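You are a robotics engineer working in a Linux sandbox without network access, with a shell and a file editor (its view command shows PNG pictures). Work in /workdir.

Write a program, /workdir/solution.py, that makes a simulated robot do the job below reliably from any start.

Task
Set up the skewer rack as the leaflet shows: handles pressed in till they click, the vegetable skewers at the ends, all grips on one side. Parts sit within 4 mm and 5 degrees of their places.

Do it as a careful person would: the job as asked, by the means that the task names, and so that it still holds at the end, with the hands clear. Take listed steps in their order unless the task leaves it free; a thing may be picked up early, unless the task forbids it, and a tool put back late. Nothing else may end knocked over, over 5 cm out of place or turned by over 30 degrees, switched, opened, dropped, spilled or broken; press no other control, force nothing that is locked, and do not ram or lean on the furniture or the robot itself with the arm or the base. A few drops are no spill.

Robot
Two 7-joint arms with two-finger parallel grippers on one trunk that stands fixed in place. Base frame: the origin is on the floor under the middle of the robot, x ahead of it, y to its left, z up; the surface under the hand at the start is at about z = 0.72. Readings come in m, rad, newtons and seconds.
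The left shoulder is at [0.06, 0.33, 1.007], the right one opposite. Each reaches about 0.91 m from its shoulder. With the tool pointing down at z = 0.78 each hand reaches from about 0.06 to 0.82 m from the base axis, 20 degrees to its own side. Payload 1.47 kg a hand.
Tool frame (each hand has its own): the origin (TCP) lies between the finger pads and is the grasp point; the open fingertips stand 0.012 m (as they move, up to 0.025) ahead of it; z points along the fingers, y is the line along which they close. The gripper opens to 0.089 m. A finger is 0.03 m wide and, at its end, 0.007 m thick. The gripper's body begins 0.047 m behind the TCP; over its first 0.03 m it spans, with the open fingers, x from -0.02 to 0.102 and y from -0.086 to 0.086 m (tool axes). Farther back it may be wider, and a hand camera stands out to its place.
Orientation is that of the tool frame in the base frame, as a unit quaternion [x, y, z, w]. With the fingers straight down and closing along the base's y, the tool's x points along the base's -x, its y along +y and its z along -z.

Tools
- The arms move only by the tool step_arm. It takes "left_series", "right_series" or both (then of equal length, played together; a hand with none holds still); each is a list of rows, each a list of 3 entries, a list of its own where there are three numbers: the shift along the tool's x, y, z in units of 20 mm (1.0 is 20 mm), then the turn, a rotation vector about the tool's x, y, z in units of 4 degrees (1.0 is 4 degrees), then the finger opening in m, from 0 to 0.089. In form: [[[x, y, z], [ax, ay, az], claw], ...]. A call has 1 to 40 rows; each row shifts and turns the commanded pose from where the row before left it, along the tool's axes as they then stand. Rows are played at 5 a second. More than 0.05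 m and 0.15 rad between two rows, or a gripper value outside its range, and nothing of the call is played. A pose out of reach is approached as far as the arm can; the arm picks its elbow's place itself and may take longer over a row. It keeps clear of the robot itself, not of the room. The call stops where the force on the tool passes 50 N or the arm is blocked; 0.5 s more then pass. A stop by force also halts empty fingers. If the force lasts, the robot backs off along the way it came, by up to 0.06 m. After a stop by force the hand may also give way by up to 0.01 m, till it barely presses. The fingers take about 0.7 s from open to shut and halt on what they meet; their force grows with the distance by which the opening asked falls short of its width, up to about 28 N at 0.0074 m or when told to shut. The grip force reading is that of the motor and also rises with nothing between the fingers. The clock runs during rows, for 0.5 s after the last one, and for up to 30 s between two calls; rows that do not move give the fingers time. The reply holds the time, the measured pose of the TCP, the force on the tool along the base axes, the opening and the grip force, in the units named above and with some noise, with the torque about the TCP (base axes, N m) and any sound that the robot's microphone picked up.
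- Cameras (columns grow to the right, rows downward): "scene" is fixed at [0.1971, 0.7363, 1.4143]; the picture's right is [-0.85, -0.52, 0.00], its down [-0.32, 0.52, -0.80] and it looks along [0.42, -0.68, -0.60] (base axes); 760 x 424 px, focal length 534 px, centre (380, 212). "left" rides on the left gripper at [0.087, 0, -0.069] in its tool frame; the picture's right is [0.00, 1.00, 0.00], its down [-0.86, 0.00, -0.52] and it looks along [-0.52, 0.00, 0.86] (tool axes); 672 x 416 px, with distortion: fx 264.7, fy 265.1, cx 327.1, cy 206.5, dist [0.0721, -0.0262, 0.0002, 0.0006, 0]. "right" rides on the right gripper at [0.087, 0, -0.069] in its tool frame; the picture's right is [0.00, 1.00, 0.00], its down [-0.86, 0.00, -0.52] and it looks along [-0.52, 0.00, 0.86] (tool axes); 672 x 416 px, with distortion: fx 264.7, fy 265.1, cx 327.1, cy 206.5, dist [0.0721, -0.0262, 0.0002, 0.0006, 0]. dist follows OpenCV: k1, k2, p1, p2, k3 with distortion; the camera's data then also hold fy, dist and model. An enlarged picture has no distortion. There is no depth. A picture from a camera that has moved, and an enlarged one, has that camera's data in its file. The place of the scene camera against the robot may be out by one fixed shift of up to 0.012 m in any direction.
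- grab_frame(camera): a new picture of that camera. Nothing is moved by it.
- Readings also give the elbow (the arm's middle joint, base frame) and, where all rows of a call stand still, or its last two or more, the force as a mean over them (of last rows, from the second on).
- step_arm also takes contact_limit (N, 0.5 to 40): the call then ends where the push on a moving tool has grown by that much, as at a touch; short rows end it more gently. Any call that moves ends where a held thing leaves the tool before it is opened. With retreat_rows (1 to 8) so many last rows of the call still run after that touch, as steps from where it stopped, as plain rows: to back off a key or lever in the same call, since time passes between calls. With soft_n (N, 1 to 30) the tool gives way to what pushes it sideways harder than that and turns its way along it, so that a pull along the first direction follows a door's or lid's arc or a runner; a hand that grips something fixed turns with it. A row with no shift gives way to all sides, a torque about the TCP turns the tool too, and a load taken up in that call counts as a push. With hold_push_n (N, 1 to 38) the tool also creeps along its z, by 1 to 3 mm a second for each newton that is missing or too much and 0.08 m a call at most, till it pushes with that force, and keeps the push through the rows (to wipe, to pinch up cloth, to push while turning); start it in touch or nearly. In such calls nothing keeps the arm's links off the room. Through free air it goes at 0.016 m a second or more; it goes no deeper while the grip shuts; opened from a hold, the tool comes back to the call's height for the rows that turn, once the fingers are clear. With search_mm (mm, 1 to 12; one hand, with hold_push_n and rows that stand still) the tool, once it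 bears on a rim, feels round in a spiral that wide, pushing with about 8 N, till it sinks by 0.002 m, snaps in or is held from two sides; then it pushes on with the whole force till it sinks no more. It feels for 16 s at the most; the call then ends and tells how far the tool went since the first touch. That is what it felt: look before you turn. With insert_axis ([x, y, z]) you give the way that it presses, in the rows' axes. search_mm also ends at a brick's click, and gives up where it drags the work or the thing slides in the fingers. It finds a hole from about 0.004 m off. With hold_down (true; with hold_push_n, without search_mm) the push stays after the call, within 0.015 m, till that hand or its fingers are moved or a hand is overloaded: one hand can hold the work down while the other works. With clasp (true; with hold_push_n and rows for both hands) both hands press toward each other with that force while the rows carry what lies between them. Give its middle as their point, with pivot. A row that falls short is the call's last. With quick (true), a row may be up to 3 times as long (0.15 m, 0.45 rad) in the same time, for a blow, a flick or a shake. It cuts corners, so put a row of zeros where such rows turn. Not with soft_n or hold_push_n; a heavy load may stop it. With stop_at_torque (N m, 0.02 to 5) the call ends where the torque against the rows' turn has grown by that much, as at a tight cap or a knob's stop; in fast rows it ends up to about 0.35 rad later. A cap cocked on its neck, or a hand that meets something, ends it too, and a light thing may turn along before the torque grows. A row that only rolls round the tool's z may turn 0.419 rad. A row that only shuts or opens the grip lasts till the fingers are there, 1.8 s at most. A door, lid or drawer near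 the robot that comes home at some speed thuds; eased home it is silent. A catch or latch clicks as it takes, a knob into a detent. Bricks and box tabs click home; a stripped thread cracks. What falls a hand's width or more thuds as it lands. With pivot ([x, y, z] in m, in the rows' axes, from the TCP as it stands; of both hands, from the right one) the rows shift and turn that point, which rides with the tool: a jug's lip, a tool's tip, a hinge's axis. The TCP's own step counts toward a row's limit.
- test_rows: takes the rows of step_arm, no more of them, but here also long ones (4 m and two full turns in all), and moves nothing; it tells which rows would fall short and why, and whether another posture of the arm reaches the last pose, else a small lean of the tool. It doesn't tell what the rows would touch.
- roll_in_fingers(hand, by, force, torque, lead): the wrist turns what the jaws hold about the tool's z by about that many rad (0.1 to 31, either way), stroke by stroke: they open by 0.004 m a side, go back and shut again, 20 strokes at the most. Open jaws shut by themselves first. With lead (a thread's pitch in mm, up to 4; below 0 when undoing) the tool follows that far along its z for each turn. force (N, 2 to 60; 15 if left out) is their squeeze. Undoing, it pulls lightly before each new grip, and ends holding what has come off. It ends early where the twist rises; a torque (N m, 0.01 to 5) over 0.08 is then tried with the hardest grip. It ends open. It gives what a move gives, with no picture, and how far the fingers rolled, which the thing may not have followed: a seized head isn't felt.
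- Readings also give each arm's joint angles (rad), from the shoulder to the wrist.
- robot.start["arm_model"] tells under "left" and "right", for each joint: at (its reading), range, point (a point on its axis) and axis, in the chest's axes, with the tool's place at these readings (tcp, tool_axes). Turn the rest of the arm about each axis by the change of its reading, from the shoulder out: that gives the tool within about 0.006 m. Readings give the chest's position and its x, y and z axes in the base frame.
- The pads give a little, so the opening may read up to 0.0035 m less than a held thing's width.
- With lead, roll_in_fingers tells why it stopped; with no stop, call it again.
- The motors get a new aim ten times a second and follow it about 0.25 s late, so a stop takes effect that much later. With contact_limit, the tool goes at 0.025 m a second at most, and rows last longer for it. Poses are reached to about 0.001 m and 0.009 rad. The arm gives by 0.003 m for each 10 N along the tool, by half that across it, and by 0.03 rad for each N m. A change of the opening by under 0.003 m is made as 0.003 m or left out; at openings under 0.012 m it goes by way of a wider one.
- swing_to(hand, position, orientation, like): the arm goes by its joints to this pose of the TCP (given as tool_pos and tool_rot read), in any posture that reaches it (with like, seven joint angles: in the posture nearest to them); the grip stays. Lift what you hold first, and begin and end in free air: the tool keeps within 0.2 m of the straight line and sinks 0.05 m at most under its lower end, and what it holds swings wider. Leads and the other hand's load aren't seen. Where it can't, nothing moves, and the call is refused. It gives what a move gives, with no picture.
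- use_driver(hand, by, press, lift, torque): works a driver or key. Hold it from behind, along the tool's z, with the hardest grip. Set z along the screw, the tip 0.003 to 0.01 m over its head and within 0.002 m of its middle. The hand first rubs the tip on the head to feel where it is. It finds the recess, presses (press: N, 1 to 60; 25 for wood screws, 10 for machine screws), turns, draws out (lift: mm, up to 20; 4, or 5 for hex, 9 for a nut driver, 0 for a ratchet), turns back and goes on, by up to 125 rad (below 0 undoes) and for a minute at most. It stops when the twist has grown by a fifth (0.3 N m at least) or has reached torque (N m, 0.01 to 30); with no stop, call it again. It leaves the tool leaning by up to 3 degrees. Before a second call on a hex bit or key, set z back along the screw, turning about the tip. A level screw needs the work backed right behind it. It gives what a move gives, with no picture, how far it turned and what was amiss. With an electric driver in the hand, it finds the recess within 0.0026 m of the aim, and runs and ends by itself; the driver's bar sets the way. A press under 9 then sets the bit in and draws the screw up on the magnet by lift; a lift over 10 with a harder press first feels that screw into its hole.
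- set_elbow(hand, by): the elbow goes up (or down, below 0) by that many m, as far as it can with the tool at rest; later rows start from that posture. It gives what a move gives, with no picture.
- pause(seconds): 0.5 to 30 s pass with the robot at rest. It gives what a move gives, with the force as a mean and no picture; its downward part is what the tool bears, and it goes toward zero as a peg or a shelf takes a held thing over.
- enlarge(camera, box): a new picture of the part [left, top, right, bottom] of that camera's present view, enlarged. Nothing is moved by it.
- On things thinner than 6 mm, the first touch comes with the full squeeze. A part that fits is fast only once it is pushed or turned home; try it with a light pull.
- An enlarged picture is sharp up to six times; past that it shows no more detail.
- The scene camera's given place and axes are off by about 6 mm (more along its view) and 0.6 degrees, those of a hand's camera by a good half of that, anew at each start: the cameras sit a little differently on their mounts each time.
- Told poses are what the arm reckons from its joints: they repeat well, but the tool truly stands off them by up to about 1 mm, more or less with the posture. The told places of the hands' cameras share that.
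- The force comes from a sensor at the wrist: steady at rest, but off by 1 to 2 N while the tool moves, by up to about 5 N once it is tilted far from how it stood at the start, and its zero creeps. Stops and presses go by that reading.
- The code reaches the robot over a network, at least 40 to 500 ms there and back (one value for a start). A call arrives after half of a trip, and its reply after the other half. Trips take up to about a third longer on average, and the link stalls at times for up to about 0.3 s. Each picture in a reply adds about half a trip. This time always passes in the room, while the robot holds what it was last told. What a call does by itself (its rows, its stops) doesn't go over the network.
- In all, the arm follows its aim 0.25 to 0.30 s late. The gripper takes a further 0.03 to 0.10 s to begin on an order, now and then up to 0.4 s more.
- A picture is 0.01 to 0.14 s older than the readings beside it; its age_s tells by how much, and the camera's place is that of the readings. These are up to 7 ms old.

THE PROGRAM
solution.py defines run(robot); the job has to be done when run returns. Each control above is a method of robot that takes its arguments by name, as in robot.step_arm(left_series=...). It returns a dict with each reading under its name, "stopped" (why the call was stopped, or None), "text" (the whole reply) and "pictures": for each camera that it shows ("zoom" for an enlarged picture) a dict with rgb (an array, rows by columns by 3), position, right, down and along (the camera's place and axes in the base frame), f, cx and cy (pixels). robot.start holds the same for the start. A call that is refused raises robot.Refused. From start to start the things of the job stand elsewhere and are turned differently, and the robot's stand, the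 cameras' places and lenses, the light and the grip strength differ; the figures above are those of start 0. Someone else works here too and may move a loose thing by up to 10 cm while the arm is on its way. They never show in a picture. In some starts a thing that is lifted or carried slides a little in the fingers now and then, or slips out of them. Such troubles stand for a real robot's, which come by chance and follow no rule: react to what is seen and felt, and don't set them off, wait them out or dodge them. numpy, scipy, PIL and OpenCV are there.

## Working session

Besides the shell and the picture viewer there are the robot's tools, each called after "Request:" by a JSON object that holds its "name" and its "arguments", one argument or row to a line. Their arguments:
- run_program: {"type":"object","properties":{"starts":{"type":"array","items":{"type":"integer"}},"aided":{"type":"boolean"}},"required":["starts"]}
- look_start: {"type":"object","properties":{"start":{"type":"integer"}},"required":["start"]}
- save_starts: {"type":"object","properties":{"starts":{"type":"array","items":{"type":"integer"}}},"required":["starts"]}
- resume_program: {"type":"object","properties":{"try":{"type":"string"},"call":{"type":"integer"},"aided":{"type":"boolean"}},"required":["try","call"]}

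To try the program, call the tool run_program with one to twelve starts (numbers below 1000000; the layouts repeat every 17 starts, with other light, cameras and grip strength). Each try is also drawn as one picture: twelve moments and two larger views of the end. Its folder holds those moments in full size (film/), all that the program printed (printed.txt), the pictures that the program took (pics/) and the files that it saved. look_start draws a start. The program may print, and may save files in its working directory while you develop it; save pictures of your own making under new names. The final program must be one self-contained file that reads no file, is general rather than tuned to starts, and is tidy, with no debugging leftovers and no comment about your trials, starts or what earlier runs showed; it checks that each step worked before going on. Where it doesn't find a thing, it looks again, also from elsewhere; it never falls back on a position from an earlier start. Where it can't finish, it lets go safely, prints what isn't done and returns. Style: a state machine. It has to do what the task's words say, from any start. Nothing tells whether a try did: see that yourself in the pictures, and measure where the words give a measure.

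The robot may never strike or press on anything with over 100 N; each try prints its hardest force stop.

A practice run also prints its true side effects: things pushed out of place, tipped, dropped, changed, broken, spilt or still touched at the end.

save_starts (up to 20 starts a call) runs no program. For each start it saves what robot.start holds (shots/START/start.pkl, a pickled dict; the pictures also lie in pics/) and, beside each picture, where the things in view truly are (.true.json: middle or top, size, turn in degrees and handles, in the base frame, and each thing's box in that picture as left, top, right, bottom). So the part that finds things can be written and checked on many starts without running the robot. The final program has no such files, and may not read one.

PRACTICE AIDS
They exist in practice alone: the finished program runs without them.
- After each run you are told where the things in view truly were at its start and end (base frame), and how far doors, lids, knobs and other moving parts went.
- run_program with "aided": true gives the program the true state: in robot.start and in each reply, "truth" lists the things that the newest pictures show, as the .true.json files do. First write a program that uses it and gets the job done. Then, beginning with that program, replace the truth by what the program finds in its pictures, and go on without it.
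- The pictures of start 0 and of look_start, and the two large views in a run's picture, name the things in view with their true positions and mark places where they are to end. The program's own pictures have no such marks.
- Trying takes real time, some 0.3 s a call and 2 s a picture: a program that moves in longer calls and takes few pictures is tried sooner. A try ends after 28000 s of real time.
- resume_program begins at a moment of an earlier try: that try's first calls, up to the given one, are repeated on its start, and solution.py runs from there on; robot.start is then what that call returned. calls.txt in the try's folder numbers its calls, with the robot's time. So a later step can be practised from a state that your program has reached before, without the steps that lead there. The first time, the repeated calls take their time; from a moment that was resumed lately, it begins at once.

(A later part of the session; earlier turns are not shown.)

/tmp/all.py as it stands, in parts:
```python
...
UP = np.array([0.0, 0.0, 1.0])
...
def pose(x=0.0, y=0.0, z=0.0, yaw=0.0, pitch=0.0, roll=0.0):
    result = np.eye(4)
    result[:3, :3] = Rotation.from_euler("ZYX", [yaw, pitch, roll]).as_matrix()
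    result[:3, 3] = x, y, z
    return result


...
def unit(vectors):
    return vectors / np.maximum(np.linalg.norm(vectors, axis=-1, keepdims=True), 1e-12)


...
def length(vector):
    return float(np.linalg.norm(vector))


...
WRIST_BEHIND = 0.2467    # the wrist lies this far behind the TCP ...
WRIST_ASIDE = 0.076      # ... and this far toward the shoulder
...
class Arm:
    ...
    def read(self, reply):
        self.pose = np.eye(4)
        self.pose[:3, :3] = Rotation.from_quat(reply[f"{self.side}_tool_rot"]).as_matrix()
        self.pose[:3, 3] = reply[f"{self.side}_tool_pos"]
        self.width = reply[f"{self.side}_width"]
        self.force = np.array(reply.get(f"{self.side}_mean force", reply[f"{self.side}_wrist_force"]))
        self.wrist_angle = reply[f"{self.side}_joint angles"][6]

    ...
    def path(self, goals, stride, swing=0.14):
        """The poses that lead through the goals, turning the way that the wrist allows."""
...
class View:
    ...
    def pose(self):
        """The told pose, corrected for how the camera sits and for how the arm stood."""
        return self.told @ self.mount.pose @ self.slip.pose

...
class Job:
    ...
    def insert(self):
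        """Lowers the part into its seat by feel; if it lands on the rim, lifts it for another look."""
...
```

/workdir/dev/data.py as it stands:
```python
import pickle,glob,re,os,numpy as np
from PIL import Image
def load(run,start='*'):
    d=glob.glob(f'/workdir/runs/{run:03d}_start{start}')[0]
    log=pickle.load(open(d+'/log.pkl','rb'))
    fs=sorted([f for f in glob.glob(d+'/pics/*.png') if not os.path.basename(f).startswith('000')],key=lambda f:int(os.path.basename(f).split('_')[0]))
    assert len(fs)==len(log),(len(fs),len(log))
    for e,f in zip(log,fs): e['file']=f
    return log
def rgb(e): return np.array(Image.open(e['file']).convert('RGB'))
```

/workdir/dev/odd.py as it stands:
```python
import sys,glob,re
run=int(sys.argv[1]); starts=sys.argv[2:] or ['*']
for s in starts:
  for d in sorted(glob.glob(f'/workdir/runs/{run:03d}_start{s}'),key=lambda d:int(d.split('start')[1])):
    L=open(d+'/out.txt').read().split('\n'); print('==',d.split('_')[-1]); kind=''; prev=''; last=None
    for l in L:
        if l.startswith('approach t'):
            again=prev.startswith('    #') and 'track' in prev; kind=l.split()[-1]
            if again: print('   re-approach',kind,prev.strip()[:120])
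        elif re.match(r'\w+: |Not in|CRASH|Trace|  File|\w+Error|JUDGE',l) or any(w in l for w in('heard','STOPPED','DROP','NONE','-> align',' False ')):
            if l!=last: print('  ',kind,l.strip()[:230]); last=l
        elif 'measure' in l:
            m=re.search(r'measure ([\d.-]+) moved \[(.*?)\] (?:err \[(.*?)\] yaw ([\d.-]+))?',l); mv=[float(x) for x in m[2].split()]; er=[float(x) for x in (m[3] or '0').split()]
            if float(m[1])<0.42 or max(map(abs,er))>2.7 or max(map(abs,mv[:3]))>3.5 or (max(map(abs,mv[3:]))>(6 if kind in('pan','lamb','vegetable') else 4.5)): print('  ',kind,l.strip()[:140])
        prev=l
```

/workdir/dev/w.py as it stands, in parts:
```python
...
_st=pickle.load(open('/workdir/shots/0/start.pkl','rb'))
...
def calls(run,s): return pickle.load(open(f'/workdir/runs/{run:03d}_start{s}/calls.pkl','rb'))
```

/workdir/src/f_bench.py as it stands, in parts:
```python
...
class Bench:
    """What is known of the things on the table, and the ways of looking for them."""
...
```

```bash
cd /workdir && python dev/odd.py 16 | cut -c1-200
```

```text
== start52
   handle height 21.0 push [0.1 0.1 0.1] -> align
   vegetable JUDGE ok p1.0 r1.0 r1.7/-0/4 h1.0 h1.2 l2.9 l2.2 l1.6 l1.9 v1.8 v1.8
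== start53
   lamb STOPPED stopped in row 14 (right hand): the held thing left the tool; the commanded pose is now the measured one t 390.6 call 206 [[0.5165, -0.0778, 0.8546]]
   lamb carry: the right arm stopped: stopped in row 14 (right hand): the held thing left the tool; the commanded pose is now the measured one
   lamb DROP lamb from [0.558, -0.298, 0.737] tool [0.516, -0.078, 0.855] [([0.592, -0.021, 0.778], -32.0, 0), ([0.581, -0.168, 0.732], 102.0, 180), ([0.654, -0.418, 0.737], -88.0, 0), ([0.65, -0.336,
   vegetable JUDGE BAD p1.0 r2.2/-0/4 r0.2 h0.3 h0.3 l0.5 l-0.8 l1.1/-1/180 l0.8 v0.9 v2.5
== start54
   handle #35 measure 0.40 moved [ 1.3  0.  -0.1  0.9  1.5  0.3] err [ 0.5  0.3 -0.7] yaw 0.7 tilt 1.9/1 | base err [0. 1. 0.] yaw -0.4 tilt 0
   handle height 18.0 push [-0.2  0.   0.2] -> align
   handle height 17.8 push [-0.2  0.1 -0.3] -> align
   handle insert: the handle does not enter its seat
   handle #50 measure 0.41 moved [-0.2  0.   0.1 -0.2  0.1  0.1] err [-0.7  0.8 -2.1] yaw 0.9 tilt 0.3/3 | base err [0.1 0.9 0. ] yaw -0.4 til
   handle height 17.8 push [ 0.   0.5 -0.1] -> align
   handle #52 measure 0.39 moved [-0.3  0.  -0.3 -0.3  0.1  0.1] err [-0.6  0.7 -2.2] yaw 1.4 tilt 0.7/4 | base err [0.1 0.9 0. ] yaw -0.4 til
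   handle height 17.5 push [-0.2  0.2 -0.4] -> align
   handle #56 measure 0.43 moved [ 0.1  0.   0.  -0.2  0.2  0. ] err [-0.6  1.4 -2.8] yaw 0.9 tilt 0.3/3 | base err [0.1 0.9 0. ] yaw -0.4 til
   handle insert: the handle does not enter its seat
   handle height 17.8 push [ 0.1 -0.1  0.1] -> align
   handle height 17.6 push [-0.1  0.1 -0.1] -> align
   handle insert: the handle does not enter its seat
   handle height 17.7 push [-0.1 -0.2 -0.1] -> align
   handle #84 measure 0.41 moved [ 0.3  0.   0.  -0.1  0.  -0. ] err [-0.4  1.  -2.3] yaw 0.6 tilt 0.1/3 | base err [0.  0.7 0. ] yaw -0.4 til
   handle height 17.8 push [0.1 0.1 0. ] -> align
   handle #86 measure 0.41 moved [-0.1  0.  -0.6 -0.   0.3 -0. ] err [-0.4  1.3 -2.2] yaw 0.6 tilt 0.2/3 | base err [0.  0.7 0. ] yaw -0.4 til
   handle #88 measure 0.41 moved [ 0.2  0.   0.2 -0.2 -0.2 -0.1] err [ 0.2  0.9 -2.4] yaw 0.5 tilt 0.4/3 | base err [0.  0.7 0. ] yaw -0.4 til
   handle #97 measure 0.40 moved [-0.2  0.1  0.3 -1.3 -0.1  0.5] err [-0.5  0.1 -0.1] yaw 0.2 tilt 1.2/2 | base err [-0.4  0.5  0. ] yaw -0.3
   vegetable #147 search base [] NONE
   vegetable survey: the left arm fell short of [ 0.6 -0.   1. ]
   vegetable #147 search base [] NONE
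   vegetable survey: the left arm fell short of [ 0.6 -0.   1. ]
   vegetable #147 search base [] NONE
   vegetable survey: the left arm fell short of [ 0.6 -0.   1. ]
   vegetable #147 search base [] NONE
   vegetable survey: the left arm fell short of [ 0.6 -0.   1. ]
   vegetable #147 search base [] NONE
   vegetable survey: the left arm fell short of [ 0.6 -0.   1. ]
   vegetable #147 search base [] NONE
   vegetable survey: the left arm fell short of [ 0.6 -0.   1. ]
   vegetable #147 search base [] NONE
   vegetable survey: the left arm fell short of [ 0.6 -0.   1. ]
   vegetable #147 search base [] NONE
   vegetable survey: the left arm fell short of [ 0.6 -0.   1. ]
   vegetable #147 search base [] NONE
   vegetable survey: the left arm fell short of [ 0.6 -0.   1. ]
   vegetable finish: the left arm fell short of [0.5 0.3 1. ]
   vegetable Traceback (most recent call last):
   vegetable File "solution.py", line 1581, in run
   vegetable File "solution.py", line 1517, in _judge
   vegetable File "solution.py", line 1012, in park
   vegetable File "solution.py", line 226, in travel
   vegetable File "solution.py", line 223, in go
   vegetable CRASH t: 818.0
   vegetable left_tool_pos: [0.5453, 0.1442, 0.9924]
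   vegetable left_tool_rot: [0.903, -0.426, 0.056, 0.022]
   vegetable left_wrist_force: [0.2, -0.1, -0.3]
   vegetable left_ft_torque: [0.02, 0.01, 0.01]
   vegetable left_width: 0.089
   vegetable left_finger_force: 0.0
   vegetable left_elbow: [0.3231,
== start55
   vegetable #85 measure 0.70 moved [ 0.   0.3 -0.7  6.2  0.1 -0.1] err [ 0.6  1.3 -1. ] yaw 0.5 tilt 6.2/0 | base err [-0.5  2.1  0. ] yaw -0.4
   vegetable #92 measure 0.73 moved [-0.   0.2  0.1  6.7 -0.   0.1] err [1.6 0.8 0.1] yaw -0.3 tilt 6.7/0 | base err [-0.5  2.1  0. ] yaw -0.4
   vegetable JUDGE ok p2.0 r1.7/0/4 r0.3 h0.8 h0.9 l1.4 l1.8 l0.3 l1.3 v1.7 v0.5
== start57
   vegetable #99 search base [] NONE
   vegetable survey: the left arm fell short of [ 0.6 -0.   1. ]
   vegetable #99 search base [] NONE
   vegetable survey: the left arm fell short of [ 0.6 -0.   1. ]
   vegetable #99 search base [] NONE
   vegetable survey: the left arm fell short of [ 0.6 -0.   1. ]
   vegetable #99 search base [] NONE
   vegetable survey: the left arm fell short of [ 0.6 -0.   1. ]
   vegetable #99 search base [] NONE
   vegetable survey: the left arm fell short of [ 0.6 -0.   1. ]
   vegetable #99 search base [] NONE
   vegetable survey: the left arm fell short of [ 0.6 -0.   1. ]
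   vegetable #99 search base [] NONE
   vegetable survey: the left arm fell short of [ 0.6 -0.   1. ]
   vegetable #99 search base [] NONE
   vegetable survey: the left arm fell short of [ 0.6 -0.   1. ]
   vegetable #99 search base [] NONE
   vegetable survey: the left arm fell short of [ 0.6 -0.   1. ]
   vegetable finish: the left arm fell short of [0.5 0.3 1. ]
   vegetable Traceback (most recent call last):
   vegetable File "solution.py", line 1581, in run
   vegetable File "solution.py", line 1517, in _judge
   vegetable File "solution.py", line 1012, in park
   vegetable File "solution.py", line 226, in travel
   vegetable File "solution.py", line 223, in go
   vegetable CRASH t: 571.6
   vegetable left_tool_pos: [0.5184, 0.2317, 0.9868]
   vegetable left_tool_rot: [0.994, -0.026, 0.016, 0.102]
   vegetable left_wrist_force: [-0.1, 0.5, -0.2]
   vegetable left_ft_torque: [-0.07, 0.0, 0.0]
   vegetable left_width: 0.0888
   vegetable left_finger_force: 0.1
   vegetable left_elbow: [0.2413,
== start58
   vegetable JUDGE ok p2.2 r1.5/-0/4 r0.5 h0.4 h0.7 l1.5 l0.5 l1.0 l0.2 v1.3 v0.6
== start59
   vegetable JUDGE ok p1.4 r0.5 r0.5 h0.9 h0.5 l1.6 l0.4 l0.8 l0.9 v-1.2 v-0.4
== start60
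   rail #26 measure 0.72 moved [-1.4  0.2 -6.3  0.2 -1.5  0.1] err [ 0.6 -0.2  0.8] yaw 0.2 tilt 1.4/1 | base err [-1. -0.  0.] yaw 0.1 tilt
   vegetable #94 measure 0.66 moved [-0.2 -0.1 -0.3 -0.2 -0.1 -0.1] err [-1.3 -1.8 -3.1] yaw -0.2 tilt 0.3/3 | base err [-1.   0.3  0. ] yaw 0.1 t
   vegetable JUDGE ok p2.0 r0.4 r0.6 h0.4 h0.4 l1.5 l-0.3 l0.3 l0.6 v0.7 v-0.3
== start61
   lamb #70 measure 0.70 moved [ 0.   0.3  0.   7.2 -0.5  0. ] err [0.9 0.9 0.7] yaw -0.1 tilt 7.2/0 | base err [ 1.5 -1.3  0. ] yaw -0.1
   lamb #77 measure 0.70 moved [ 1.   0.8 -0.3  6.1 -0.6  0. ] err [0.9 1.4 0.5] yaw -0.1 tilt 6.1/0 | base err [ 1.5 -1.3  0. ] yaw -0.1
   vegetable #85 measure 0.60 moved [ 1.1 -0.3 -0.1 -6.8 -0.2  0. ] err [-0.3  0.2  0.3] yaw -0.1 tilt 6.8/0 | base err [ 1.5 -1.3  0. ] yaw -0.1
   vegetable #92 measure 0.67 moved [ 0.8  0.   1.2 -0.9 -2.   0.4] err [0.9 1.2 4.3] yaw 0.3 tilt 2.2/0 | base err [ 1.5 -1.3  0. ] yaw -0.1
   vegetable JUDGE ok p1.0 r0.9 r2.0/0/4 h0.2 h0.8 l1.9 l1.5 l1.1 l1.7 v2.8 v1.7
== start62
   handle #49 measure 0.57 moved [ 0.6 -0.   1.  -6.5  0.1  0. ] err [-0.2 -0.  -0.4] yaw 0.2 tilt 6.3/6 | base err [0.4 0.3 0. ] yaw 0.1 tilt
   re-approach lamb #73 track lamb [0.02, 0.79, 0.52, 0.66] err [-1.1 -0.1  0. ] yaw 0.3 tilt 0.2/0
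   vegetable JUDGE ok p1.4 r0.2 r1.1/-0/3 h0.1 h0.1 l0.1 l1.9 l-0.6 l-1.5 v1.0 v-0.3
== start64
   rail STOPPED stopped in row 7 (left hand): the held thing left the tool; the commanded pose is now the measured one t 140.4 call 84 [[0.6701, 0.352, 0.8837]]
   rail carry: the left arm stopped: stopped in row 7 (left hand): the held thing left the tool; the commanded pose is now the measured one
   rail DROP rail from [0.697, 0.384, 0.726] tool [0.67, 0.352, 0.884] [([0.566, 0.02, 0.758], -139.0, 0), ([0.695, 0.384, 0.756], -98.0, 4)]
   rail approach: no arm can take the rail to its seat
   rail Not in place: rail, handle, handle, lamb skewer, lamb skewer, lamb skewer, lamb skewer, vegetable skewer, vegetable skewer
   rail JUDGE BAD p0.0 r0.6 r142.6 h186.5/-49/0 h382.1/-49/0 l-269.9/58/0 l-262.3/58/0 l-259.0/58/0 l-260.1/58/0 v-322.5/60/0 v-297.2/60/0
== start65
   vegetable JUDGE ok p1.4 r1.1 r1.2/-1/4 h0.4 h0.7 l1.1 l0.8 l0.5 l-0.5 v1.2 v-0.3
```

```bash
cd /workdir && cat > /tmp/s.py <<'E'
import sys; sys.path.insert(0,'/workdir/dev')
from w import *
np.set_printoptions(precision=2)
for s in (54,57):
    C=calls(16,s); idx=[i for i,c in enumerate(C) if 'left_series' in c[1] and c[0]=='step_arm']
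    print('==',s)
    k=[i for i in idx if i>len(C)-75]
    prev=None
    for i in idx[-34:-16]:
        r=C[i][2]; print(i,len(C[i][1]['left_series']),r['t'],r['left_tool_pos'],np.array(r['left_joint angles']),np.array(r['left_elbow']),'R',np.array(r['right_tool_pos']),[l for l in r['text'].split('\n') if not re.match(r'(left|right|chest|t:)',l)][:2])
print(_st['arm_model']['left'])
E
python /tmp/s.py | cut -c1-330
```

```text
== 54
336 1 526.3 [0.4698, 0.0866, 0.8012] [ 1.12  0.33 -0.59  2.22  0.3   0.64 -1.67] [0.15 0.22 1.27] R [ 0.58 -0.05  0.89] []
337 4 527.8 [0.4702, 0.0867, 0.9116] [ 1.17  0.09 -0.64  2.13  0.07  0.92 -1.5 ] [0.12 0.28 1.29] R [ 0.58 -0.05  0.89] []
339 7 532.7 [0.5538, -0.0263, 1.0402] [ 1.    0.55 -0.59  1.16  0.29  1.51 -1.61] [0.19 0.18 1.23] R [ 0.53 -0.33  0.99] []
341 12 538.1 [0.5244, 0.3329, 0.9863] [ 0.89 -0.04 -0.88  2.02 -0.04  1.15 -1.44] [0.1  0.34 1.3 ] R [ 0.53 -0.33  0.99] []
358 10 573.0 [0.5204, 0.1299, 0.8874] [ 1.92 -1.09 -1.56  2.61  0.69 -0.34 -2.35] [0.2  0.56 1.14] R [ 0.6  -0.2   0.75] []
383 6 605.3 [0.5058, 0.1465, 0.8977] [ 1.76 -0.83 -1.51  2.62  0.59 -0.   -2.45] [0.15 0.53 1.21] R [ 0.59 -0.29  0.75] []
406 5 638.5 [0.4992, 0.1738, 0.8977] [ 1.65 -0.78 -1.55  2.55  0.47  0.31 -2.52] [0.13 0.53 1.22] R [ 0.59 -0.33  0.75] []
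432 5 675.6 [0.4793, 0.1984, 0.8879] [ 1.55 -0.84 -1.59  2.57  0.52  0.43 -2.44] [0.11 0.55 1.2 ] R [ 0.59 -0.41  0.75] []
459 19 717.8 [0.4921, 0.0779, 0.8538] [ 2.44 -1.74 -1.81  2.64  0.03 -1.45 -1.65] [0.31 0.48 0.95] R [ 0.59 -0.25  0.75] []
481 28 753.6 [0.4413, 0.1546, 0.9372] [ 2.29 -1.35 -1.15  2.23  1.81 -1.31  0.43] [0.28 0.51 1.09] R [ 0.59 -0.37  0.75] []
497 36 783.1 [0.5075, 0.0496, 0.9983] [ 3.06 -1.06 -1.55  1.19  2.02 -1.57 -2.34] [0.32 0.3  1.15] R [ 0.53 -0.33  0.98] []
498 16 784.1 [0.5086, 0.0492, 0.9993] [ 3.07 -1.06 -1.55  1.18  2.02 -1.57 -2.36] [0.32 0.3  1.15] R [ 0.53 -0.33  0.98] []
500 16 786.4 [0.5101, 0.0504, 1.001] [ 3.06 -1.09 -1.49  1.19  1.96 -1.6  -2.36] [0.32 0.3  1.15] R [ 0.53 -0.33  0.98] []
501 16 787.5 [0.511, 0.0506, 1.0017] [ 3.06 -1.06 -1.54  1.18  2.02 -1.57 -2.4 ] [0.32 0.3  1.15] R [ 0.53 -0.33  0.98] []
503 16 789.7 [0.5128, 0.0512, 1.0036] [ 3.06 -1.03 -1.58  1.16  2.06 -1.55 -2.44] [0.32 0.3  1.16] R [ 0.53 -0.33  0.98] []
504 16 790.8 [0.5136, 0.0518, 1.0042] [ 3.06 -1.06 -1.54  1.17  2.   -1.58 -2.44] [0.32 0.3  1.15] R [ 0.53 -0.33  0.98] []
506 16 792.9 [0.5156, 0.0524, 1.0056] [ 3.06 -1.09 -1.48  1.17  1.96 -1.6  -2.44] [0.32 0.3  1.15] R [ 0.53 -0.33  0.99] []
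507 16 794.1 [0.5165, 0.0523, 1.0062] [ 3.06 -1.06 -1.54  1.15  2.01 -1.57 -2.48] [0.32 0.3  1.15] R [ 0.53 -0.33  0.99] []
== 57
172 4 286.1 [0.5064, 0.0912, 0.9125] [ 2.45 -0.62 -1.75  1.95 -0.67  1.15 -0.92] [0.23 0.4  1.24] R [ 0.61 -0.04  0.89] []
174 7 290.9 [0.5896, -0.0004, 1.0288] [ 3.07 -0.99 -1.68  1.02 -1.01  1.78 -1.03] [0.31 0.3  1.16] R [ 0.53 -0.33  0.99] []
176 11 296.2 [0.5247, 0.3323, 0.9833] [ 1.8  -1.02 -1.28  1.95 -0.96  1.6  -0.76] [0.16 0.55 1.17] R [ 0.53 -0.33  0.99] []
193 13 332.2 [0.5512, 0.1444, 0.8823] [ 1.77 -1.65 -1.76  2.39 -2.16  0.43  0.18] [0.17 0.61 0.97] R [ 0.57 -0.14  0.75] []
219 6 365.2 [0.5346, 0.1633, 0.888] [ 1.74 -1.36 -1.81  2.42 -1.7   0.21 -0.43] [0.16 0.61 1.05] R [ 0.57 -0.23  0.75] []
243 6 397.1 [0.5182, 0.1754, 0.8981] [ 1.64 -1.41 -1.7   2.48 -1.29  0.41 -1.11] [0.13 0.62 1.05] R [ 0.57 -0.27  0.75] []
269 5 433.5 [0.4945, 0.1998, 0.8884] [ 1.49 -1.5  -1.75  2.56 -1.17  0.43 -1.11] [0.09 0.63 1.02] R [ 0.57 -0.35  0.75] []
296 16 473.2 [0.5388, 0.1032, 0.8543] [ 1.83 -1.84 -1.86  2.51 -3.02  0.78  1.16] [0.18 0.59 0.92] R [ 0.57 -0.19  0.75] []
319 21 507.7 [0.4786, 0.2101, 0.8972] [ 1.97 -0.8  -2.05  2.07 -2.66 -0.63  0.44] [0.19 0.52 1.19] R [ 0.57 -0.31  0.75] []
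337 10 534.6 [0.5421, 0.0943, 0.9729] [ 3.05 -0.58 -2.58  1.33 -3.07 -1.02  1.43] [0.26 0.32 1.23] R [ 0.52 -0.33  0.98] []
338 6 535.5 [0.5417, 0.094, 0.9738] [ 3.05 -0.57 -2.57  1.33 -3.07 -1.02  1.44] [0.26 0.32 1.23] R [ 0.52 -0.33  0.98] []
340 6 537.4 [0.5417, 0.094, 0.9737] [ 3.05 -0.58 -2.57  1.33 -3.07 -1.02  1.44] [0.26 0.32 1.23] R [ 0.53 -0.33  0.99] []
341 6 538.2 [0.5421, 0.0931, 0.9748] [ 3.06 -0.58 -2.58  1.33 -3.07 -1.02  1.44] [0.26 0.32 1.23] R [ 0.53 -0.33  0.99] []
343 6 540.1 [0.5412, 0.0929, 0.9761] [ 3.06 -0.57 -2.57  1.33 -3.07 -1.02  1.44] [0.26 0.32 1.23] R [ 0.52 -0.33  0.98] []
344 6 540.9 [0.5413, 0.0929, 0.9759] [ 3.06 -0.57 -2.57  1.33 -3.07 -1.02  1.44] [0.26 0.32 1.23] R [ 0.52 -0.33  0.98] []
346 6 542.9 [0.5414, 0.0927, 0.9771] [ 3.06 -0.57 -2.57  1.33 -3.07 -1.02  1.44] [0.26 0.32 1.23] R [ 0.53 -0.33  0.98] []
347 6 543.7 [0.5414, 0.0927, 0.9771] [ 3.06 -0.57 -2.57  1.33 -3.07 -1.02  1.44] [0.26 0.32 1.23] R [ 0.53 -0.33  0.98] []
349 6 545.6 [0.5403, 0.0923, 0.9779] [ 3.06 -0.57 -2.57  1.33 -3.07 -1.02  1.44] [0.26 0.32 1.23] R [ 0.53 -0.33  0.98] []Traceback (most recent call last):
  File "/tmp/s.py", line 11, in <module>
    print(_st['arm_model']['left'])
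          ^^^
NameError: name '_st' is not defined
```

```bash
cd /workdir && cat > /tmp/s.py <<'E'
import sys; sys.path.insert(0,'/workdir/dev')
from w import *
import w
np.set_printoptions(precision=2)
for side in('left','right'):
    m=w._st['arm_model'][side]
    print(side,{k:v for k,v in m.items() if k!='joints'})
    for j in m['joints']: print('  ',j)
for d in sorted(glob.glob('/workdir/runs/01[346]_start*')):
    C=pickle.load(open(d+'/calls.pkl','rb')); out=d.split('/')[-1]
    for side in('left','right'):
        Q=np.array([c[2][side+'_joint angles'] for c in C if c[0]=='step_arm' and side+'_joint angles' in c[2]])
        out+='  | q1 %.1f..%.1f q3 %.1f..%.1f q5 %.1f..%.1f q6 %.1f'%(Q[:,0].min(),Q[:,0].max(),Q[:,2].min(),Q[:,2].max(),Q[:,4].min(),Q[:,4].max(),Q[:,5].min())
    print(out)
E
python /tmp/s.py | cut -c1-330
```

```text
left {'at': [0.70564, -0.18832, -0.2248, 2.04256, -0.04416, 1.28264, -2.6447], 'range': [[-3.05433, 3.05433], [-2.02458, 2.05949], [-3.05433, 3.05433], [-0.05236, 3.15905], [-3.05433, 3.05433], [-1.65806, 3.10669], [-3.05433, 3.05433]], 'point': [[0.06, 0.33, 0.0], [0.06, 0.33, 0.0], [0.0182, 0.3656, 0.2878], [0.0641, 0.3419, 0.Traceback (most recent call last):
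  File "/tmp/s.py", line 8, in <module>
    for j in m['joints']: print('  ',j)
             ~^^^^^^^^^^
KeyError: 'joints'
```

```bash
cd /workdir && sed -i "s/    print(side,{k.*/    [print(side,k,v) for k,v in m.items()]/; /for j in m/d" /tmp/s.py && python /tmp/s.py | cut -c1-330
```

```text
left at [0.70564, -0.18832, -0.2248, 2.04256, -0.04416, 1.28264, -2.6447]
left range [[-3.05433, 3.05433], [-2.02458, 2.05949], [-3.05433, 3.05433], [-0.05236, 3.15905], [-3.05433, 3.05433], [-1.65806, 3.10669], [-3.05433, 3.05433]]
left point [[0.06, 0.33, 0.0], [0.06, 0.33, 0.0], [0.0182, 0.3656, 0.2878], [0.0641, 0.3419, 0.2974], [0.3737, 0.1778, 0.2744], [0.3737, 0.1778, 0.2744], [0.4406, 0.1415, 0.1775]]
left axis [[0.0, 0.0, -1.0], [0.6486, 0.7612, 0.0], [0.1425, -0.1214, -0.9823], [0.4655, 0.884, -0.0417], [-0.8428, 0.4572, 0.2838], [0.477, 0.8789, 0.0006], [-0.0006, -0.0004, 1.0]]
left slides [False, False, False, False, False, False, False]
left tcp [0.4406, 0.1416, 0.0277]
left tool_axes [[-1.0, 0.0003, -0.0006], [0.0003, 1.0, 0.0004], [0.0006, 0.0004, -1.0]]
right at [1.37846, -0.61279, -0.81716, 2.18306, -0.43895, 1.42087, -2.41047]
right range [[-3.05433, 3.05433], [-2.02458, 2.05949], [-3.05433, 3.05433], [-0.05236, 3.15905], [-3.05433, 3.05433], [-1.65806, 3.10669], [-3.05433, 3.05433]]
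right point [[0.06, -0.33, 0.0], [0.06, -0.33, 0.0], [0.0278, -0.4954, 0.2397], [0.071, -0.4739, 0.2604], [0.3529, -0.2653, 0.279], [0.3529, -0.2653, 0.279], [0.4097, -0.2146, 0.1821]]
right axis [[0.0, 0.0, 1.0], [-0.9816, 0.1911, 0.0], [-0.1099, -0.5645, 0.8181], [-0.5576, 0.7164, 0.4194], [0.7365, 0.66, -0.1482], [-0.6675, 0.7446, -0.001], [0.0016, 0.0001, -1.0]]
right slides [False, False, False, False, False, False, False]
right tcp [0.4099, -0.2146, 0.0323]
right tool_axes [[-1.0, 0.0003, -0.0016], [0.0003, 1.0, 0.0001], [0.0016, 0.0001, -1.0]]
013_start14  | q1 -0.0..3.1 q3 -2.4..-0.2 q5 -1.0..1.0 q6 -1.1  | q1 0.2..1.1 q3 -0.8..-0.0 q5 -0.0..2.3 q6 0.5
013_start20  | q1 0.4..2.4 q3 -1.8..-0.1 q5 -0.4..2.0 q6 -1.7  | q1 1.0..2.8 q3 -2.4..-0.6 q5 -0.9..0.9 q6 -1.6
013_start21  | q1 0.2..2.9 q3 -2.4..-0.1 q5 -0.7..1.0 q6 0.3  | q1 -1.5..1.8 q3 -1.2..1.7 q5 -0.8..1.3 q6 -1.5
013_start24  | q1 0.3..2.9 q3 -2.3..-0.2 q5 -0.4..0.9 q6 -0.4  | q1 -1.6..0.6 q3 -0.1..1.7 q5 -0.8..3.1 q6 0.4
013_start35  | q1 0.2..2.0 q3 -1.6..0.1 q5 -0.5..1.3 q6 0.2  | q1 -0.4..1.4 q3 -1.1..0.5 q5 -0.5..2.0 q6 0.3
013_start36  | q1 0.4..2.2 q3 -2.1..-0.2 q5 -0.9..0.7 q6 -0.5  | q1 -1.7..-0.0 q3 0.7..1.8 q5 -0.9..0.5 q6 -0.1
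013_start40  | q1 -0.5..2.4 q3 -1.7..0.8 q5 -0.5..2.1 q6 -1.1  | q1 0.9..3.0 q3 -2.3..-0.7 q5 -1.0..1.0 q6 -1.3
013_start42  | q1 0.2..2.0 q3 -2.0..-0.7 q5 -0.4..1.3 q6 0.6  | q1 -1.7..0.4 q3 0.4..1.7 q5 -0.8..2.5 q6 0.4
013_start43  | q1 0.4..1.0 q3 -0.9..-0.1 q5 -0.2..1.0 q6 0.5  | q1 -0.4..3.1 q3 -2.5..0.1 q5 -1.4..0.7 q6 -1.6
013_start44  | q1 0.3..1.5 q3 -1.7..-0.3 q5 -0.1..1.4 q6 0.2  | q1 0.5..2.0 q3 -1.8..-0.6 q5 -0.0..2.3 q6 0.3
013_start45  | q1 0.3..3.0 q3 -2.6..-0.1 q5 -0.3..2.8 q6 0.1  | q1 0.9..3.1 q3 -2.4..-0.5 q5 -1.4..0.9 q6 -0.9
013_start46  | q1 0.5..2.9 q3 -2.4..-0.3 q5 -0.5..0.9 q6 -0.5  | q1 1.0..3.1 q3 -2.3..-0.6 q5 -1.0..0.9 q6 -0.9
014_start35  | q1 0.2..2.0 q3 -1.6..0.1 q5 -0.9..1.3 q6 0.2  | q1 -0.2..1.4 q3 -1.1..0.4 q5 -0.5..2.0 q6 0.3
014_start36  | q1 0.4..1.9 q3 -2.0..-0.1 q5 -0.6..2.5 q6 0.3  | q1 -1.7..0.2 q3 0.6..1.7 q5 -0.9..0.5 q6 -0.1
014_start45  | q1 0.3..3.1 q3 -2.2..-0.1 q5 -0.9..1.0 q6 -1.1  | q1 0.6..2.8 q3 -2.1..-0.4 q5 -0.1..1.0 q6 -1.0
014_start47  | q1 -0.1..2.2 q3 -1.5..-0.1 q5 -0.3..1.1 q6 0.3  | q1 -2.4..-0.5 q3 1.2..2.7 q5 -0.2..0.9 q6 -0.6
014_start48  | q1 -0.1..3.1 q3 -2.4..-0.2 q5 -2.7..1.0 q6 0.3  | q1 0.3..2.7 q3 -2.1..-0.3 q5 -0.1..1.6 q6 -0.5
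014_start49  | q1 0.6..3.1 q3 -2.2..-0.6 q5 -1.1..1.2 q6 -1.1  | q1 -0.7..1.6 q3 -1.1..0.7 q5 -0.6..2.8 q6 0.5
014_start50  | q1 0.4..2.7 q3 -2.3..-0.1 q5 -0.1..2.9 q6 0.3  | q1 0.7..3.1 q3 -2.3..-0.6 q5 -1.3..0.4 q6 -1.2
014_start51  | q1 0.2..1.8 q3 -1.7..-0.2 q5 -0.0..1.8 q6 0.4  | q1 0.6..2.7 q3 -2.0..-0.3 q5 -0.5..1.0 q6 -1.0
014_start56  | q1 0.4..3.1 q3 -2.1..-0.1 q5 -1.9..0.8 q6 0.3  | q1 1.4..3.1 q3 -2.4..-1.3 q5 -1.1..0.2 q6 -1.0
014_start63  | q1 1.6..3.1 q3 -1.9..-1.1 q5 -2.1..-0.5 q6 0.4  | q1 0.3..2.5 q3 -1.9..-0.4 q5 -0.1..1.2 q6 -0.9
016_start52  | q1 0.3..3.1 q3 -2.0..0.1 q5 -1.0..0.8 q6 0.2  | q1 -2.5..-0.1 q3 0.8..2.7 q5 -1.2..0.5 q6 -0.4
016_start53  | q1 0.5..3.1 q3 -2.1..-0.3 q5 -1.0..0.9 q6 -0.4  | q1 0.2..3.0 q3 -2.1..-0.5 q5 -1.0..1.9 q6 0.4
016_start54  | q1 0.4..3.1 q3 -1.8..-0.2 q5 -0.3..2.1 q6 -1.7  | q1 -1.7..1.8 q3 -1.3..1.9 q5 -1.1..0.9 q6 -1.4
016_start55  | q1 0.3..3.0 q3 -2.3..-0.4 q5 -0.9..0.8 q6 0.3  | q1 0.2..3.0 q3 -2.2..0.0 q5 -1.0..0.9 q6 -1.5
016_start57  | q1 0.4..3.1 q3 -2.9..-0.3 q5 -3.1..0.9 q6 -1.3  | q1 0.6..2.8 q3 -2.1..-0.6 q5 -0.1..3.1 q6 0.6
016_start58  | q1 0.3..3.1 q3 -2.4..-0.2 q5 -1.1..0.9 q6 -0.5  | q1 0.4..2.6 q3 -1.9..-0.4 q5 -0.3..1.2 q6 -1.1
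016_start59  | q1 0.2..1.3 q3 -1.3..-0.2 q5 -0.3..1.2 q6 0.3  | q1 0.2..1.7 q3 -1.3..0.1 q5 -0.1..2.5 q6 0.4
016_start60  | q1 -0.1..1.0 q3 -0.7..0.1 q5 -0.1..1.6 q6 0.4  | q1 0.8..3.1 q3 -2.4..-0.6 q5 -1.6..0.9 q6 -1.5
016_start61  | q1 0.2..1.2 q3 -1.0..0.0 q5 -0.1..1.3 q6 0.3  | q1 0.6..2.1 q3 -1.8..-0.6 q5 -0.1..2.3 q6 0.3
016_start62  | q1 0.3..3.1 q3 -2.3..-0.2 q5 -0.8..1.0 q6 -1.1  | q1 0.5..2.5 q3 -1.9..-0.4 q5 -0.1..1.3 q6 -1.0
016_start64  | q1 -2.5..2.2 q3 -1.5..2.6 q5 -0.6..0.8 q6 0.3  | q1 -1.7..0.4 q3 0.4..1.7 q5 -0.7..0.5 q6 0.3
016_start65  | q1 -0.1..3.1 q3 -2.5..-0.2 q5 -2.7..0.9 q6 0.3  | q1 0.3..1.4 q3 -1.3..-0.2 q5 -0.1..2.3 q6 0.5
```

```bash
cd /workdir && cat > dev/q1.py <<'E'
import sys; sys.path.insert(0,'/workdir/dev')
from w import *
import w
np.set_printoptions(precision=2)
def bend(arm,frame):
    axis=frame[:3,2]; span=frame[:3,3]-WRIST_BEHIND*axis-arm.shoulder
    span=span-WRIST_ASIDE*unit(span-axis*(span@axis)); d=length(span); u=span/d
    a=np.arccos(np.clip((d*d+0.351**2-0.2975**2)/(2*d*0.351),-1,1)); up=unit(UP-u*u[2])
    fore=u*np.cos(a)-up*np.sin(a); down=-(u*np.sin(a)+up*np.cos(a))
    return np.arctan2(axis@down,axis@fore),np.arcsin(axis@np.cross(fore,down))
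b=Bench(types.SimpleNamespace(start=w._st))
if __name__=='__main__':
  for run,s,side in ((16,54,'left'),(16,57,'left'),(16,60,'right'),(16,55,'right'),(16,61,'right')):
    C=calls(run,s); L=load(run,s); arm=getattr(b,side); print('==',s,side); last=None
    for i,c in enumerate(C):
        if c[0]=='step_arm' and side+'_series' in c[1] and len(c[1][side+'_series'])>5:
            arm.read(c[2]); q=np.array(c[2][side+'_joint angles']); tag=[e for e in L if e.get('call',-1)>i][:1]
            if min(q[5],bend(arm,arm.pose)[0])<0.5 or q[0]>2.3: print(i,tag[0]['tag'] if tag else '',tag[0]['worker'] if tag else '',arm.pose[:3,3],arm.pose[:3,2],q,'pred',np.array(bend(arm,arm.pose)),'elbow',np.array(c[2][side+'_elbow']))
E
python dev/q1.py | cut -c1-200 | head -70
```

```text
== 54 left
4 survey None [0.53 0.07 0.91] [ 0.37 -0.21 -0.91] [ 0.89  0.08 -0.38  2.3   0.07  0.34 -0.06] pred [ 0.55 -0.  ] elbow [0.12 0.29 1.3 ]
100 carry left [0.46 0.27 0.8 ] [ 0.17 -0.04 -0.99] [ 1.    0.03 -0.84  2.64  0.1   0.31 -1.7 ] pred [ 0.53 -0.01] elbow [0.12 0.31 1.3 ]
308 survey left [0.53 0.07 0.91] [ 0.37 -0.2  -0.91] [ 1.17  0.09 -0.65  2.3   0.13  0.34 -0.1 ] pred [0.55 0.  ] elbow [0.12 0.28 1.3 ]
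358 carry right [0.52 0.13 0.89] [ 0.48 -0.72 -0.5 ] [ 1.92 -1.09 -1.56  2.61  0.69 -0.34 -2.35] pred [-0.34 -0.67] elbow [0.2  0.56 1.14]
383 carry right [0.51 0.15 0.9 ] [ 0.37 -0.74 -0.57] [ 1.76 -0.83 -1.51  2.62  0.59 -0.   -2.45] pred [ 0.   -0.78] elbow [0.15 0.53 1.21]
459 carry right [0.49 0.08 0.85] [ 0.82 -0.48 -0.31] [ 2.44 -1.74 -1.81  2.64  0.03 -1.45 -1.65] pred [-1.18 -0.07] elbow [0.31 0.48 0.95]
481 carry right [0.44 0.15 0.94] [ 0.24 -0.41 -0.88] [ 2.29 -1.35 -1.15  2.23  1.81 -1.31  0.43] pred [ 0.71 -0.35] elbow [0.28 0.51 1.09]
497   [0.51 0.05 1.  ] [ 0.1  -0.18 -0.98] [ 3.06 -1.06 -1.55  1.19  2.02 -1.57 -2.34] pred [ 1.19 -0.11] elbow [0.32 0.3  1.15]
498   [0.51 0.05 1.  ] [ 0.1  -0.18 -0.98] [ 3.07 -1.06 -1.55  1.18  2.02 -1.57 -2.36] pred [ 1.2  -0.11] elbow [0.32 0.3  1.15]
500   [0.51 0.05 1.  ] [ 0.11 -0.18 -0.98] [ 3.06 -1.09 -1.49  1.19  1.96 -1.6  -2.36] pred [ 1.18 -0.1 ] elbow [0.32 0.3  1.15]
501   [0.51 0.05 1.  ] [ 0.11 -0.18 -0.98] [ 3.06 -1.06 -1.54  1.18  2.02 -1.57 -2.4 ] pred [ 1.19 -0.11] elbow [0.32 0.3  1.15]
503   [0.51 0.05 1.  ] [ 0.11 -0.19 -0.98] [ 3.06 -1.03 -1.58  1.16  2.06 -1.55 -2.44] pred [ 1.18 -0.11] elbow [0.32 0.3  1.16]
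504   [0.51 0.05 1.  ] [ 0.12 -0.19 -0.98] [ 3.06 -1.06 -1.54  1.17  2.   -1.58 -2.44] pred [ 1.18 -0.11] elbow [0.32 0.3  1.15]
506   [0.52 0.05 1.01] [ 0.12 -0.19 -0.97] [ 3.06 -1.09 -1.48  1.17  1.96 -1.6  -2.44] pred [ 1.18 -0.11] elbow [0.32 0.3  1.15]
507   [0.52 0.05 1.01] [ 0.12 -0.19 -0.97] [ 3.06 -1.06 -1.54  1.15  2.01 -1.57 -2.48] pred [ 1.19 -0.11] elbow [0.32 0.3  1.15]
509   [0.52 0.05 1.01] [ 0.13 -0.19 -0.97] [ 3.06 -1.03 -1.57  1.15  2.04 -1.55 -2.52] pred [ 1.18 -0.11] elbow [0.32 0.3  1.16]
510   [0.52 0.05 1.01] [ 0.12 -0.19 -0.97] [ 3.06 -1.06 -1.54  1.14  2.   -1.58 -2.52] pred [ 1.19 -0.11] elbow [0.32 0.3  1.15]
512   [0.52 0.05 1.01] [ 0.12 -0.2  -0.97] [ 3.06 -1.07 -1.52  1.14  1.99 -1.59 -2.54] pred [ 1.19 -0.12] elbow [0.32 0.3  1.15]
513   [0.52 0.05 1.01] [ 0.13 -0.19 -0.97] [ 3.06 -1.05 -1.54  1.14  2.   -1.57 -2.55] pred [ 1.18 -0.11] elbow [0.32 0.3  1.15]
515   [0.52 0.05 1.01] [ 0.13 -0.2  -0.97] [ 3.07 -1.07 -1.51  1.13  1.98 -1.59 -2.56] pred [ 1.18 -0.11] elbow [0.32 0.3  1.15]
516   [0.52 0.05 1.01] [ 0.14 -0.2  -0.97] [ 3.05 -1.04 -1.54  1.14  2.01 -1.56 -2.58] pred [ 1.17 -0.12] elbow [0.32 0.3  1.16]
518   [0.52 0.05 1.01] [ 0.14 -0.2  -0.97] [ 3.06 -1.05 -1.54  1.12  2.   -1.57 -2.61] pred [ 1.18 -0.11] elbow [0.32 0.3  1.15]
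519   [0.52 0.06 1.01] [ 0.14 -0.2  -0.97] [ 3.06 -1.05 -1.53  1.13  2.   -1.57 -2.62] pred [ 1.17 -0.11] elbow [0.32 0.3  1.16]
521   [0.53 0.06 1.01] [ 0.14 -0.21 -0.97] [ 3.06 -1.05 -1.53  1.12  2.   -1.57 -2.64] pred [ 1.18 -0.12] elbow [0.32 0.3  1.15]
522   [0.53 0.06 1.02] [ 0.14 -0.2  -0.97] [ 3.07 -1.05 -1.54  1.11  2.   -1.58 -2.66] pred [ 1.18 -0.11] elbow [0.32 0.3  1.15]
523   [0.52 0.17 1.  ] [ 0.09 -0.12 -0.99] [ 2.73 -1.1  -1.41  1.38  2.   -1.65 -3.06] pred [ 1.26 -0.1 ] elbow [0.32 0.39 1.15]
524   [0.52 0.18 1.  ] [ 0.09 -0.12 -0.99] [ 2.71 -1.1  -1.41  1.39  2.   -1.65 -3.06] pred [ 1.26 -0.09] elbow [0.32 0.39 1.15]
526   [0.55 0.14 1.  ] [ 0.08 -0.09 -0.99] [ 2.96 -1.07 -1.59  1.09  2.02 -1.66 -3.06] pred [ 1.29 -0.06] elbow [0.32 0.33 1.15]
527   [0.55 0.13 0.99] [ 0.08 -0.09 -0.99] [ 3.   -1.08 -1.6   1.04  2.01 -1.67 -3.05] pred [ 1.29 -0.06] elbow [0.32 0.32 1.14]
528   [0.55 0.14 0.99] [ 0.08 -0.09 -0.99] [ 2.96 -1.08 -1.59  1.09  2.01 -1.66 -3.06] pred [ 1.28 -0.06] elbow [0.32 0.33 1.14]
529   [0.55 0.14 0.99] [ 0.08 -0.09 -0.99] [ 2.92 -1.07 -1.58  1.14  2.02 -1.65 -3.06] pred [ 1.27 -0.06] elbow [0.32 0.33 1.15]
== 57 left
5 survey None [0.6  0.07 0.91] [ 0.38 -0.19 -0.91] [ 1.07  0.29 -0.63  2.07  0.38  0.42 -0.27] pred [ 0.61 -0.  ] elbow [0.15 0.24 1.28]
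28 survey left [0.57 0.08 0.91] [ 0.38 -0.18 -0.91] [ 1.31  0.24 -0.86  2.18  0.41  0.39 -0.29] pred [0.58 0.01] elbow [0.12 0.24 1.28]
114 carry left [0.48 0.24 0.8 ] [ 0.21  0.15 -0.97] [ 1.24  0.19 -0.95  2.52 -0.17  0.35 -0.49] pred [0.57 0.21] elbow [0.13 0.26 1.29]
144 survey left [0.57 0.08 0.91] [ 0.38 -0.19 -0.91] [ 1.32  0.24 -0.87  2.18  0.44  0.4  -0.32] pred [ 0.58 -0.01] elbow [0.12 0.24 1.28]
158 carry left [0.51 0.09 0.9 ] [ 0.  0. -1.] [ 2.47 -0.61 -1.79  1.97 -0.67  1.13 -0.91] pred [1.17 0.  ] elbow [0.23 0.4  1.24]
160 align left [0.51 0.09 0.83] [-0.  0. -1.] [ 2.57 -0.71 -1.94  2.02 -0.81  0.99 -0.84] pred [0.98 0.  ] elbow [0.26 0.4  1.22]
166 survey left [0.51 0.09 0.8 ] [ 0.   -0.01 -1.  ] [ 2.59 -0.75 -1.99  2.04 -0.86  0.95 -0.81] pred [ 0.91 -0.  ] elbow [0.27 0.4  1.21]
174 survey left [ 0.59 -0.    1.03] [-0.  0. -1.] [ 3.07 -0.99 -1.68  1.02 -1.01  1.78 -1.03] pred [1.71 0.  ] elbow [0.31 0.3  1.16]
193 carry right [0.55 0.14 0.88] [ 0.59 -0.67 -0.45] [ 1.77 -1.65 -1.76  2.39 -2.16  0.43  0.18] pred [-0.51 -0.57] elbow [0.17 0.61 0.97]
219 carry right [0.53 0.16 0.89] [ 0.48 -0.72 -0.5 ] [ 1.74 -1.36 -1.81  2.42 -1.7   0.21 -0.43] pred [-0.25 -0.76] elbow [0.16 0.61 1.05]
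243 carry right [0.52 0.18 0.9 ] [ 0.37 -0.74 -0.56] [ 1.64 -1.41 -1.7   2.48 -1.29  0.41 -1.11] pred [ 0.11 -0.84] elbow [0.13 0.62 1.05]
296 carry right [0.54 0.1  0.85] [ 0.82 -0.48 -0.31] [ 1.83 -1.84 -1.86  2.51 -3.02  0.78  1.16] pred [-0.96  0.08] elbow [0.18 0.59 0.92]
319 carry right [0.48 0.21 0.9 ] [ 0.24 -0.79 -0.56] [ 1.97 -0.8  -2.05  2.07 -2.66 -0.63  0.44] pred [ 0.56 -0.97] elbow [0.19 0.52 1.19]
337   [0.54 0.09 0.97] [ 0.13 -0.42 -0.9 ] [ 3.05 -0.58 -2.58  1.33 -3.07 -1.02  1.43] pred [ 0.94 -0.38] elbow [0.26 0.32 1.23]
338   [0.54 0.09 0.97] [ 0.13 -0.42 -0.9 ] [ 3.05 -0.57 -2.57  1.33 -3.07 -1.02  1.44] pred [ 0.94 -0.38] elbow [0.26 0.32 1.23]
340   [0.54 0.09 0.97] [ 0.13 -0.42 -0.9 ] [ 3.05 -0.58 -2.57  1.33 -3.07 -1.02  1.44] pred [ 0.94 -0.38] elbow [0.26 0.32 1.23]
341   [0.54 0.09 0.97] [ 0.13 -0.42 -0.9 ] [ 3.06 -0.58 -2.58  1.33 -3.07 -1.02  1.44] pred [ 0.95 -0.38] elbow [0.26 0.32 1.23]
343   [0.54 0.09 0.98] [ 0.13 -0.42 -0.9 ] [ 3.06 -0.57 -2.57  1.33 -3.07 -1.02  1.44] pred [ 0.95 -0.38] elbow [0.26 0.32 1.23]
344   [0.54 0.09 0.98] [ 0.13 -0.42 -0.9 ] [ 3.06 -0.57 -2.57  1.33 -3.07 -1.02  1.44] pred [ 0.95 -0.38] elbow [0.26 0.32 1.23]
346   [0.54 0.09 0.98] [ 0.13 -0.42 -0.9 ] [ 3.06 -0.57 -2.57  1.33 -3.07 -1.02  1.44] pred [ 0.95 -0.38] elbow [0.26 0.32 1.23]
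347   [0.54 0.09 0.98] [ 0.13 -0.42 -0.9 ] [ 3.06 -0.57 -2.57  1.33 -3.07 -1.02  1.44] pred [ 0.95 -0.38] elbow [0.26 0.32 1.23]
349   [0.54 0.09 0.98] [ 0.13 -0.42 -0.9 ] [ 3.06 -0.57 -2.57  1.33 -3.07 -1.02  1.44] pred [ 0.95 -0.38] elbow [0.26 0.32 1.23]
350   [0.54 0.09 0.98] [ 0.13 -0.42 -0.9 ] [ 3.06 -0.57 -2.57  1.33 -3.07 -1.03  1.44] pred [ 0.96 -0.38] elbow [0.26 0.32 1.23]
352   [0.54 0.09 0.98] [ 0.13 -0.42 -0.9 ] [ 3.06 -0.57 -2.57  1.33 -3.07 -1.03  1.44] pred [ 0.96 -0.38] elbow [0.26 0.32 1.23]
353   [0.54 0.09 0.98] [ 0.13 -0.42 -0.9 ] [ 3.06 -0.57 -2.57  1.32 -3.07 -1.03  1.45] pred [ 0.96 -0.38] elbow [0.26 0.32 1.23]
355   [0.54 0.09 0.98] [ 0.13 -0.42 -0.9 ] [ 3.06 -0.57 -2.57  1.32 -3.07 -1.03  1.45] pred [ 0.96 -0.38] elbow [0.26 0.32 1.23]
356   [0.54 0.09 0.98] [ 0.13 -0.42 -0.9 ] [ 3.06 -0.57 -2.57  1.32 -3.07 -1.03  1.45] pred [ 0.96 -0.38] elbow [0.26 0.32 1.23]
358   [0.54 0.09 0.98] [ 0.13 -0.42 -0.9 ] [ 3.06 -0.57 -2.57  1.32 -3.07 -1.03  1.45] pred [ 0.96 -0.38] elbow [0.26 0.32 1.23]
359   [0.54 0.09 0.98] [ 0.13 -0.42 -0.9 ] [ 3.06 -0.57 -2.57  1.32 -3.07 -1.03  1.45] pred [ 0.96 -0.38] elbow [0.26 0.32 1.23]
361   [0.54 0.09 0.98] [ 0.13 -0.42 -0.9 ] [ 3.06 -0.57 -2.57  1.32 -3.07 -1.03  1.45] pred [ 0.97 -0.38] elbow [0.26 0.32 1.23]
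362   [0.54 0.09 0.98] [ 0.13 -0.43 -0.89] [ 3.06 -0.57 -2.57  1.32 -3.07 -1.03  1.45] pred [ 0.97 -0.38] elbow [0.26 0.32 1.23]
363   [0.53 0.21 0.98] [ 0.07 -0.24 -0.97] [ 3.04 -0.5  -2.79  1.34 -3.08 -1.21 -1.56] pred [ 1.22 -0.23] elbow [0.24 0.33 1.24]
364   [0.51 0.2  0.99] [ 0.03 -0.28 -0.96] [ 2.94 -0.46 -2.65  1.43 -3.08 -1.2  -2.23] pred [ 1.25 -0.28] elbow [0.23 0.34 1.25]
365   [0.51 0.24 0.99] [ 0.02 -0.19 -0.98] [ 3.04 -0.46 -2.86  1.39 -3.08 -1.26 -3.05] pred [ 1.31 -0.19] elbow [0.24 0.33 1.25]
367   [0.52 0.24 0.99] [ 0.03 -0.2  -0.98] [ 3.05 -0.47 -2.85  1.38 -3.08 -1.26 -3.05] pred [ 1.3  -0.19] elbow [0.24 0.33 1.25]
368   [0.52 0.23 0.99] [ 0.03 -0.2  -0.98] [ 3.05 -0.48 -2.85  1.36 -3.08 -1.26 -3.05] pred [ 1.3 -0.2] elbow [0.24 0.33 1.24]
369   [0.52 0.23 0.99] [ 0.03 -0.2  -0.98] [ 3.05 -0.48 -2.85  1.36 -3.08 -1.26 -3.05] pred [ 1.3 -0.2] elbow [0.24 0.33 1.24]
```

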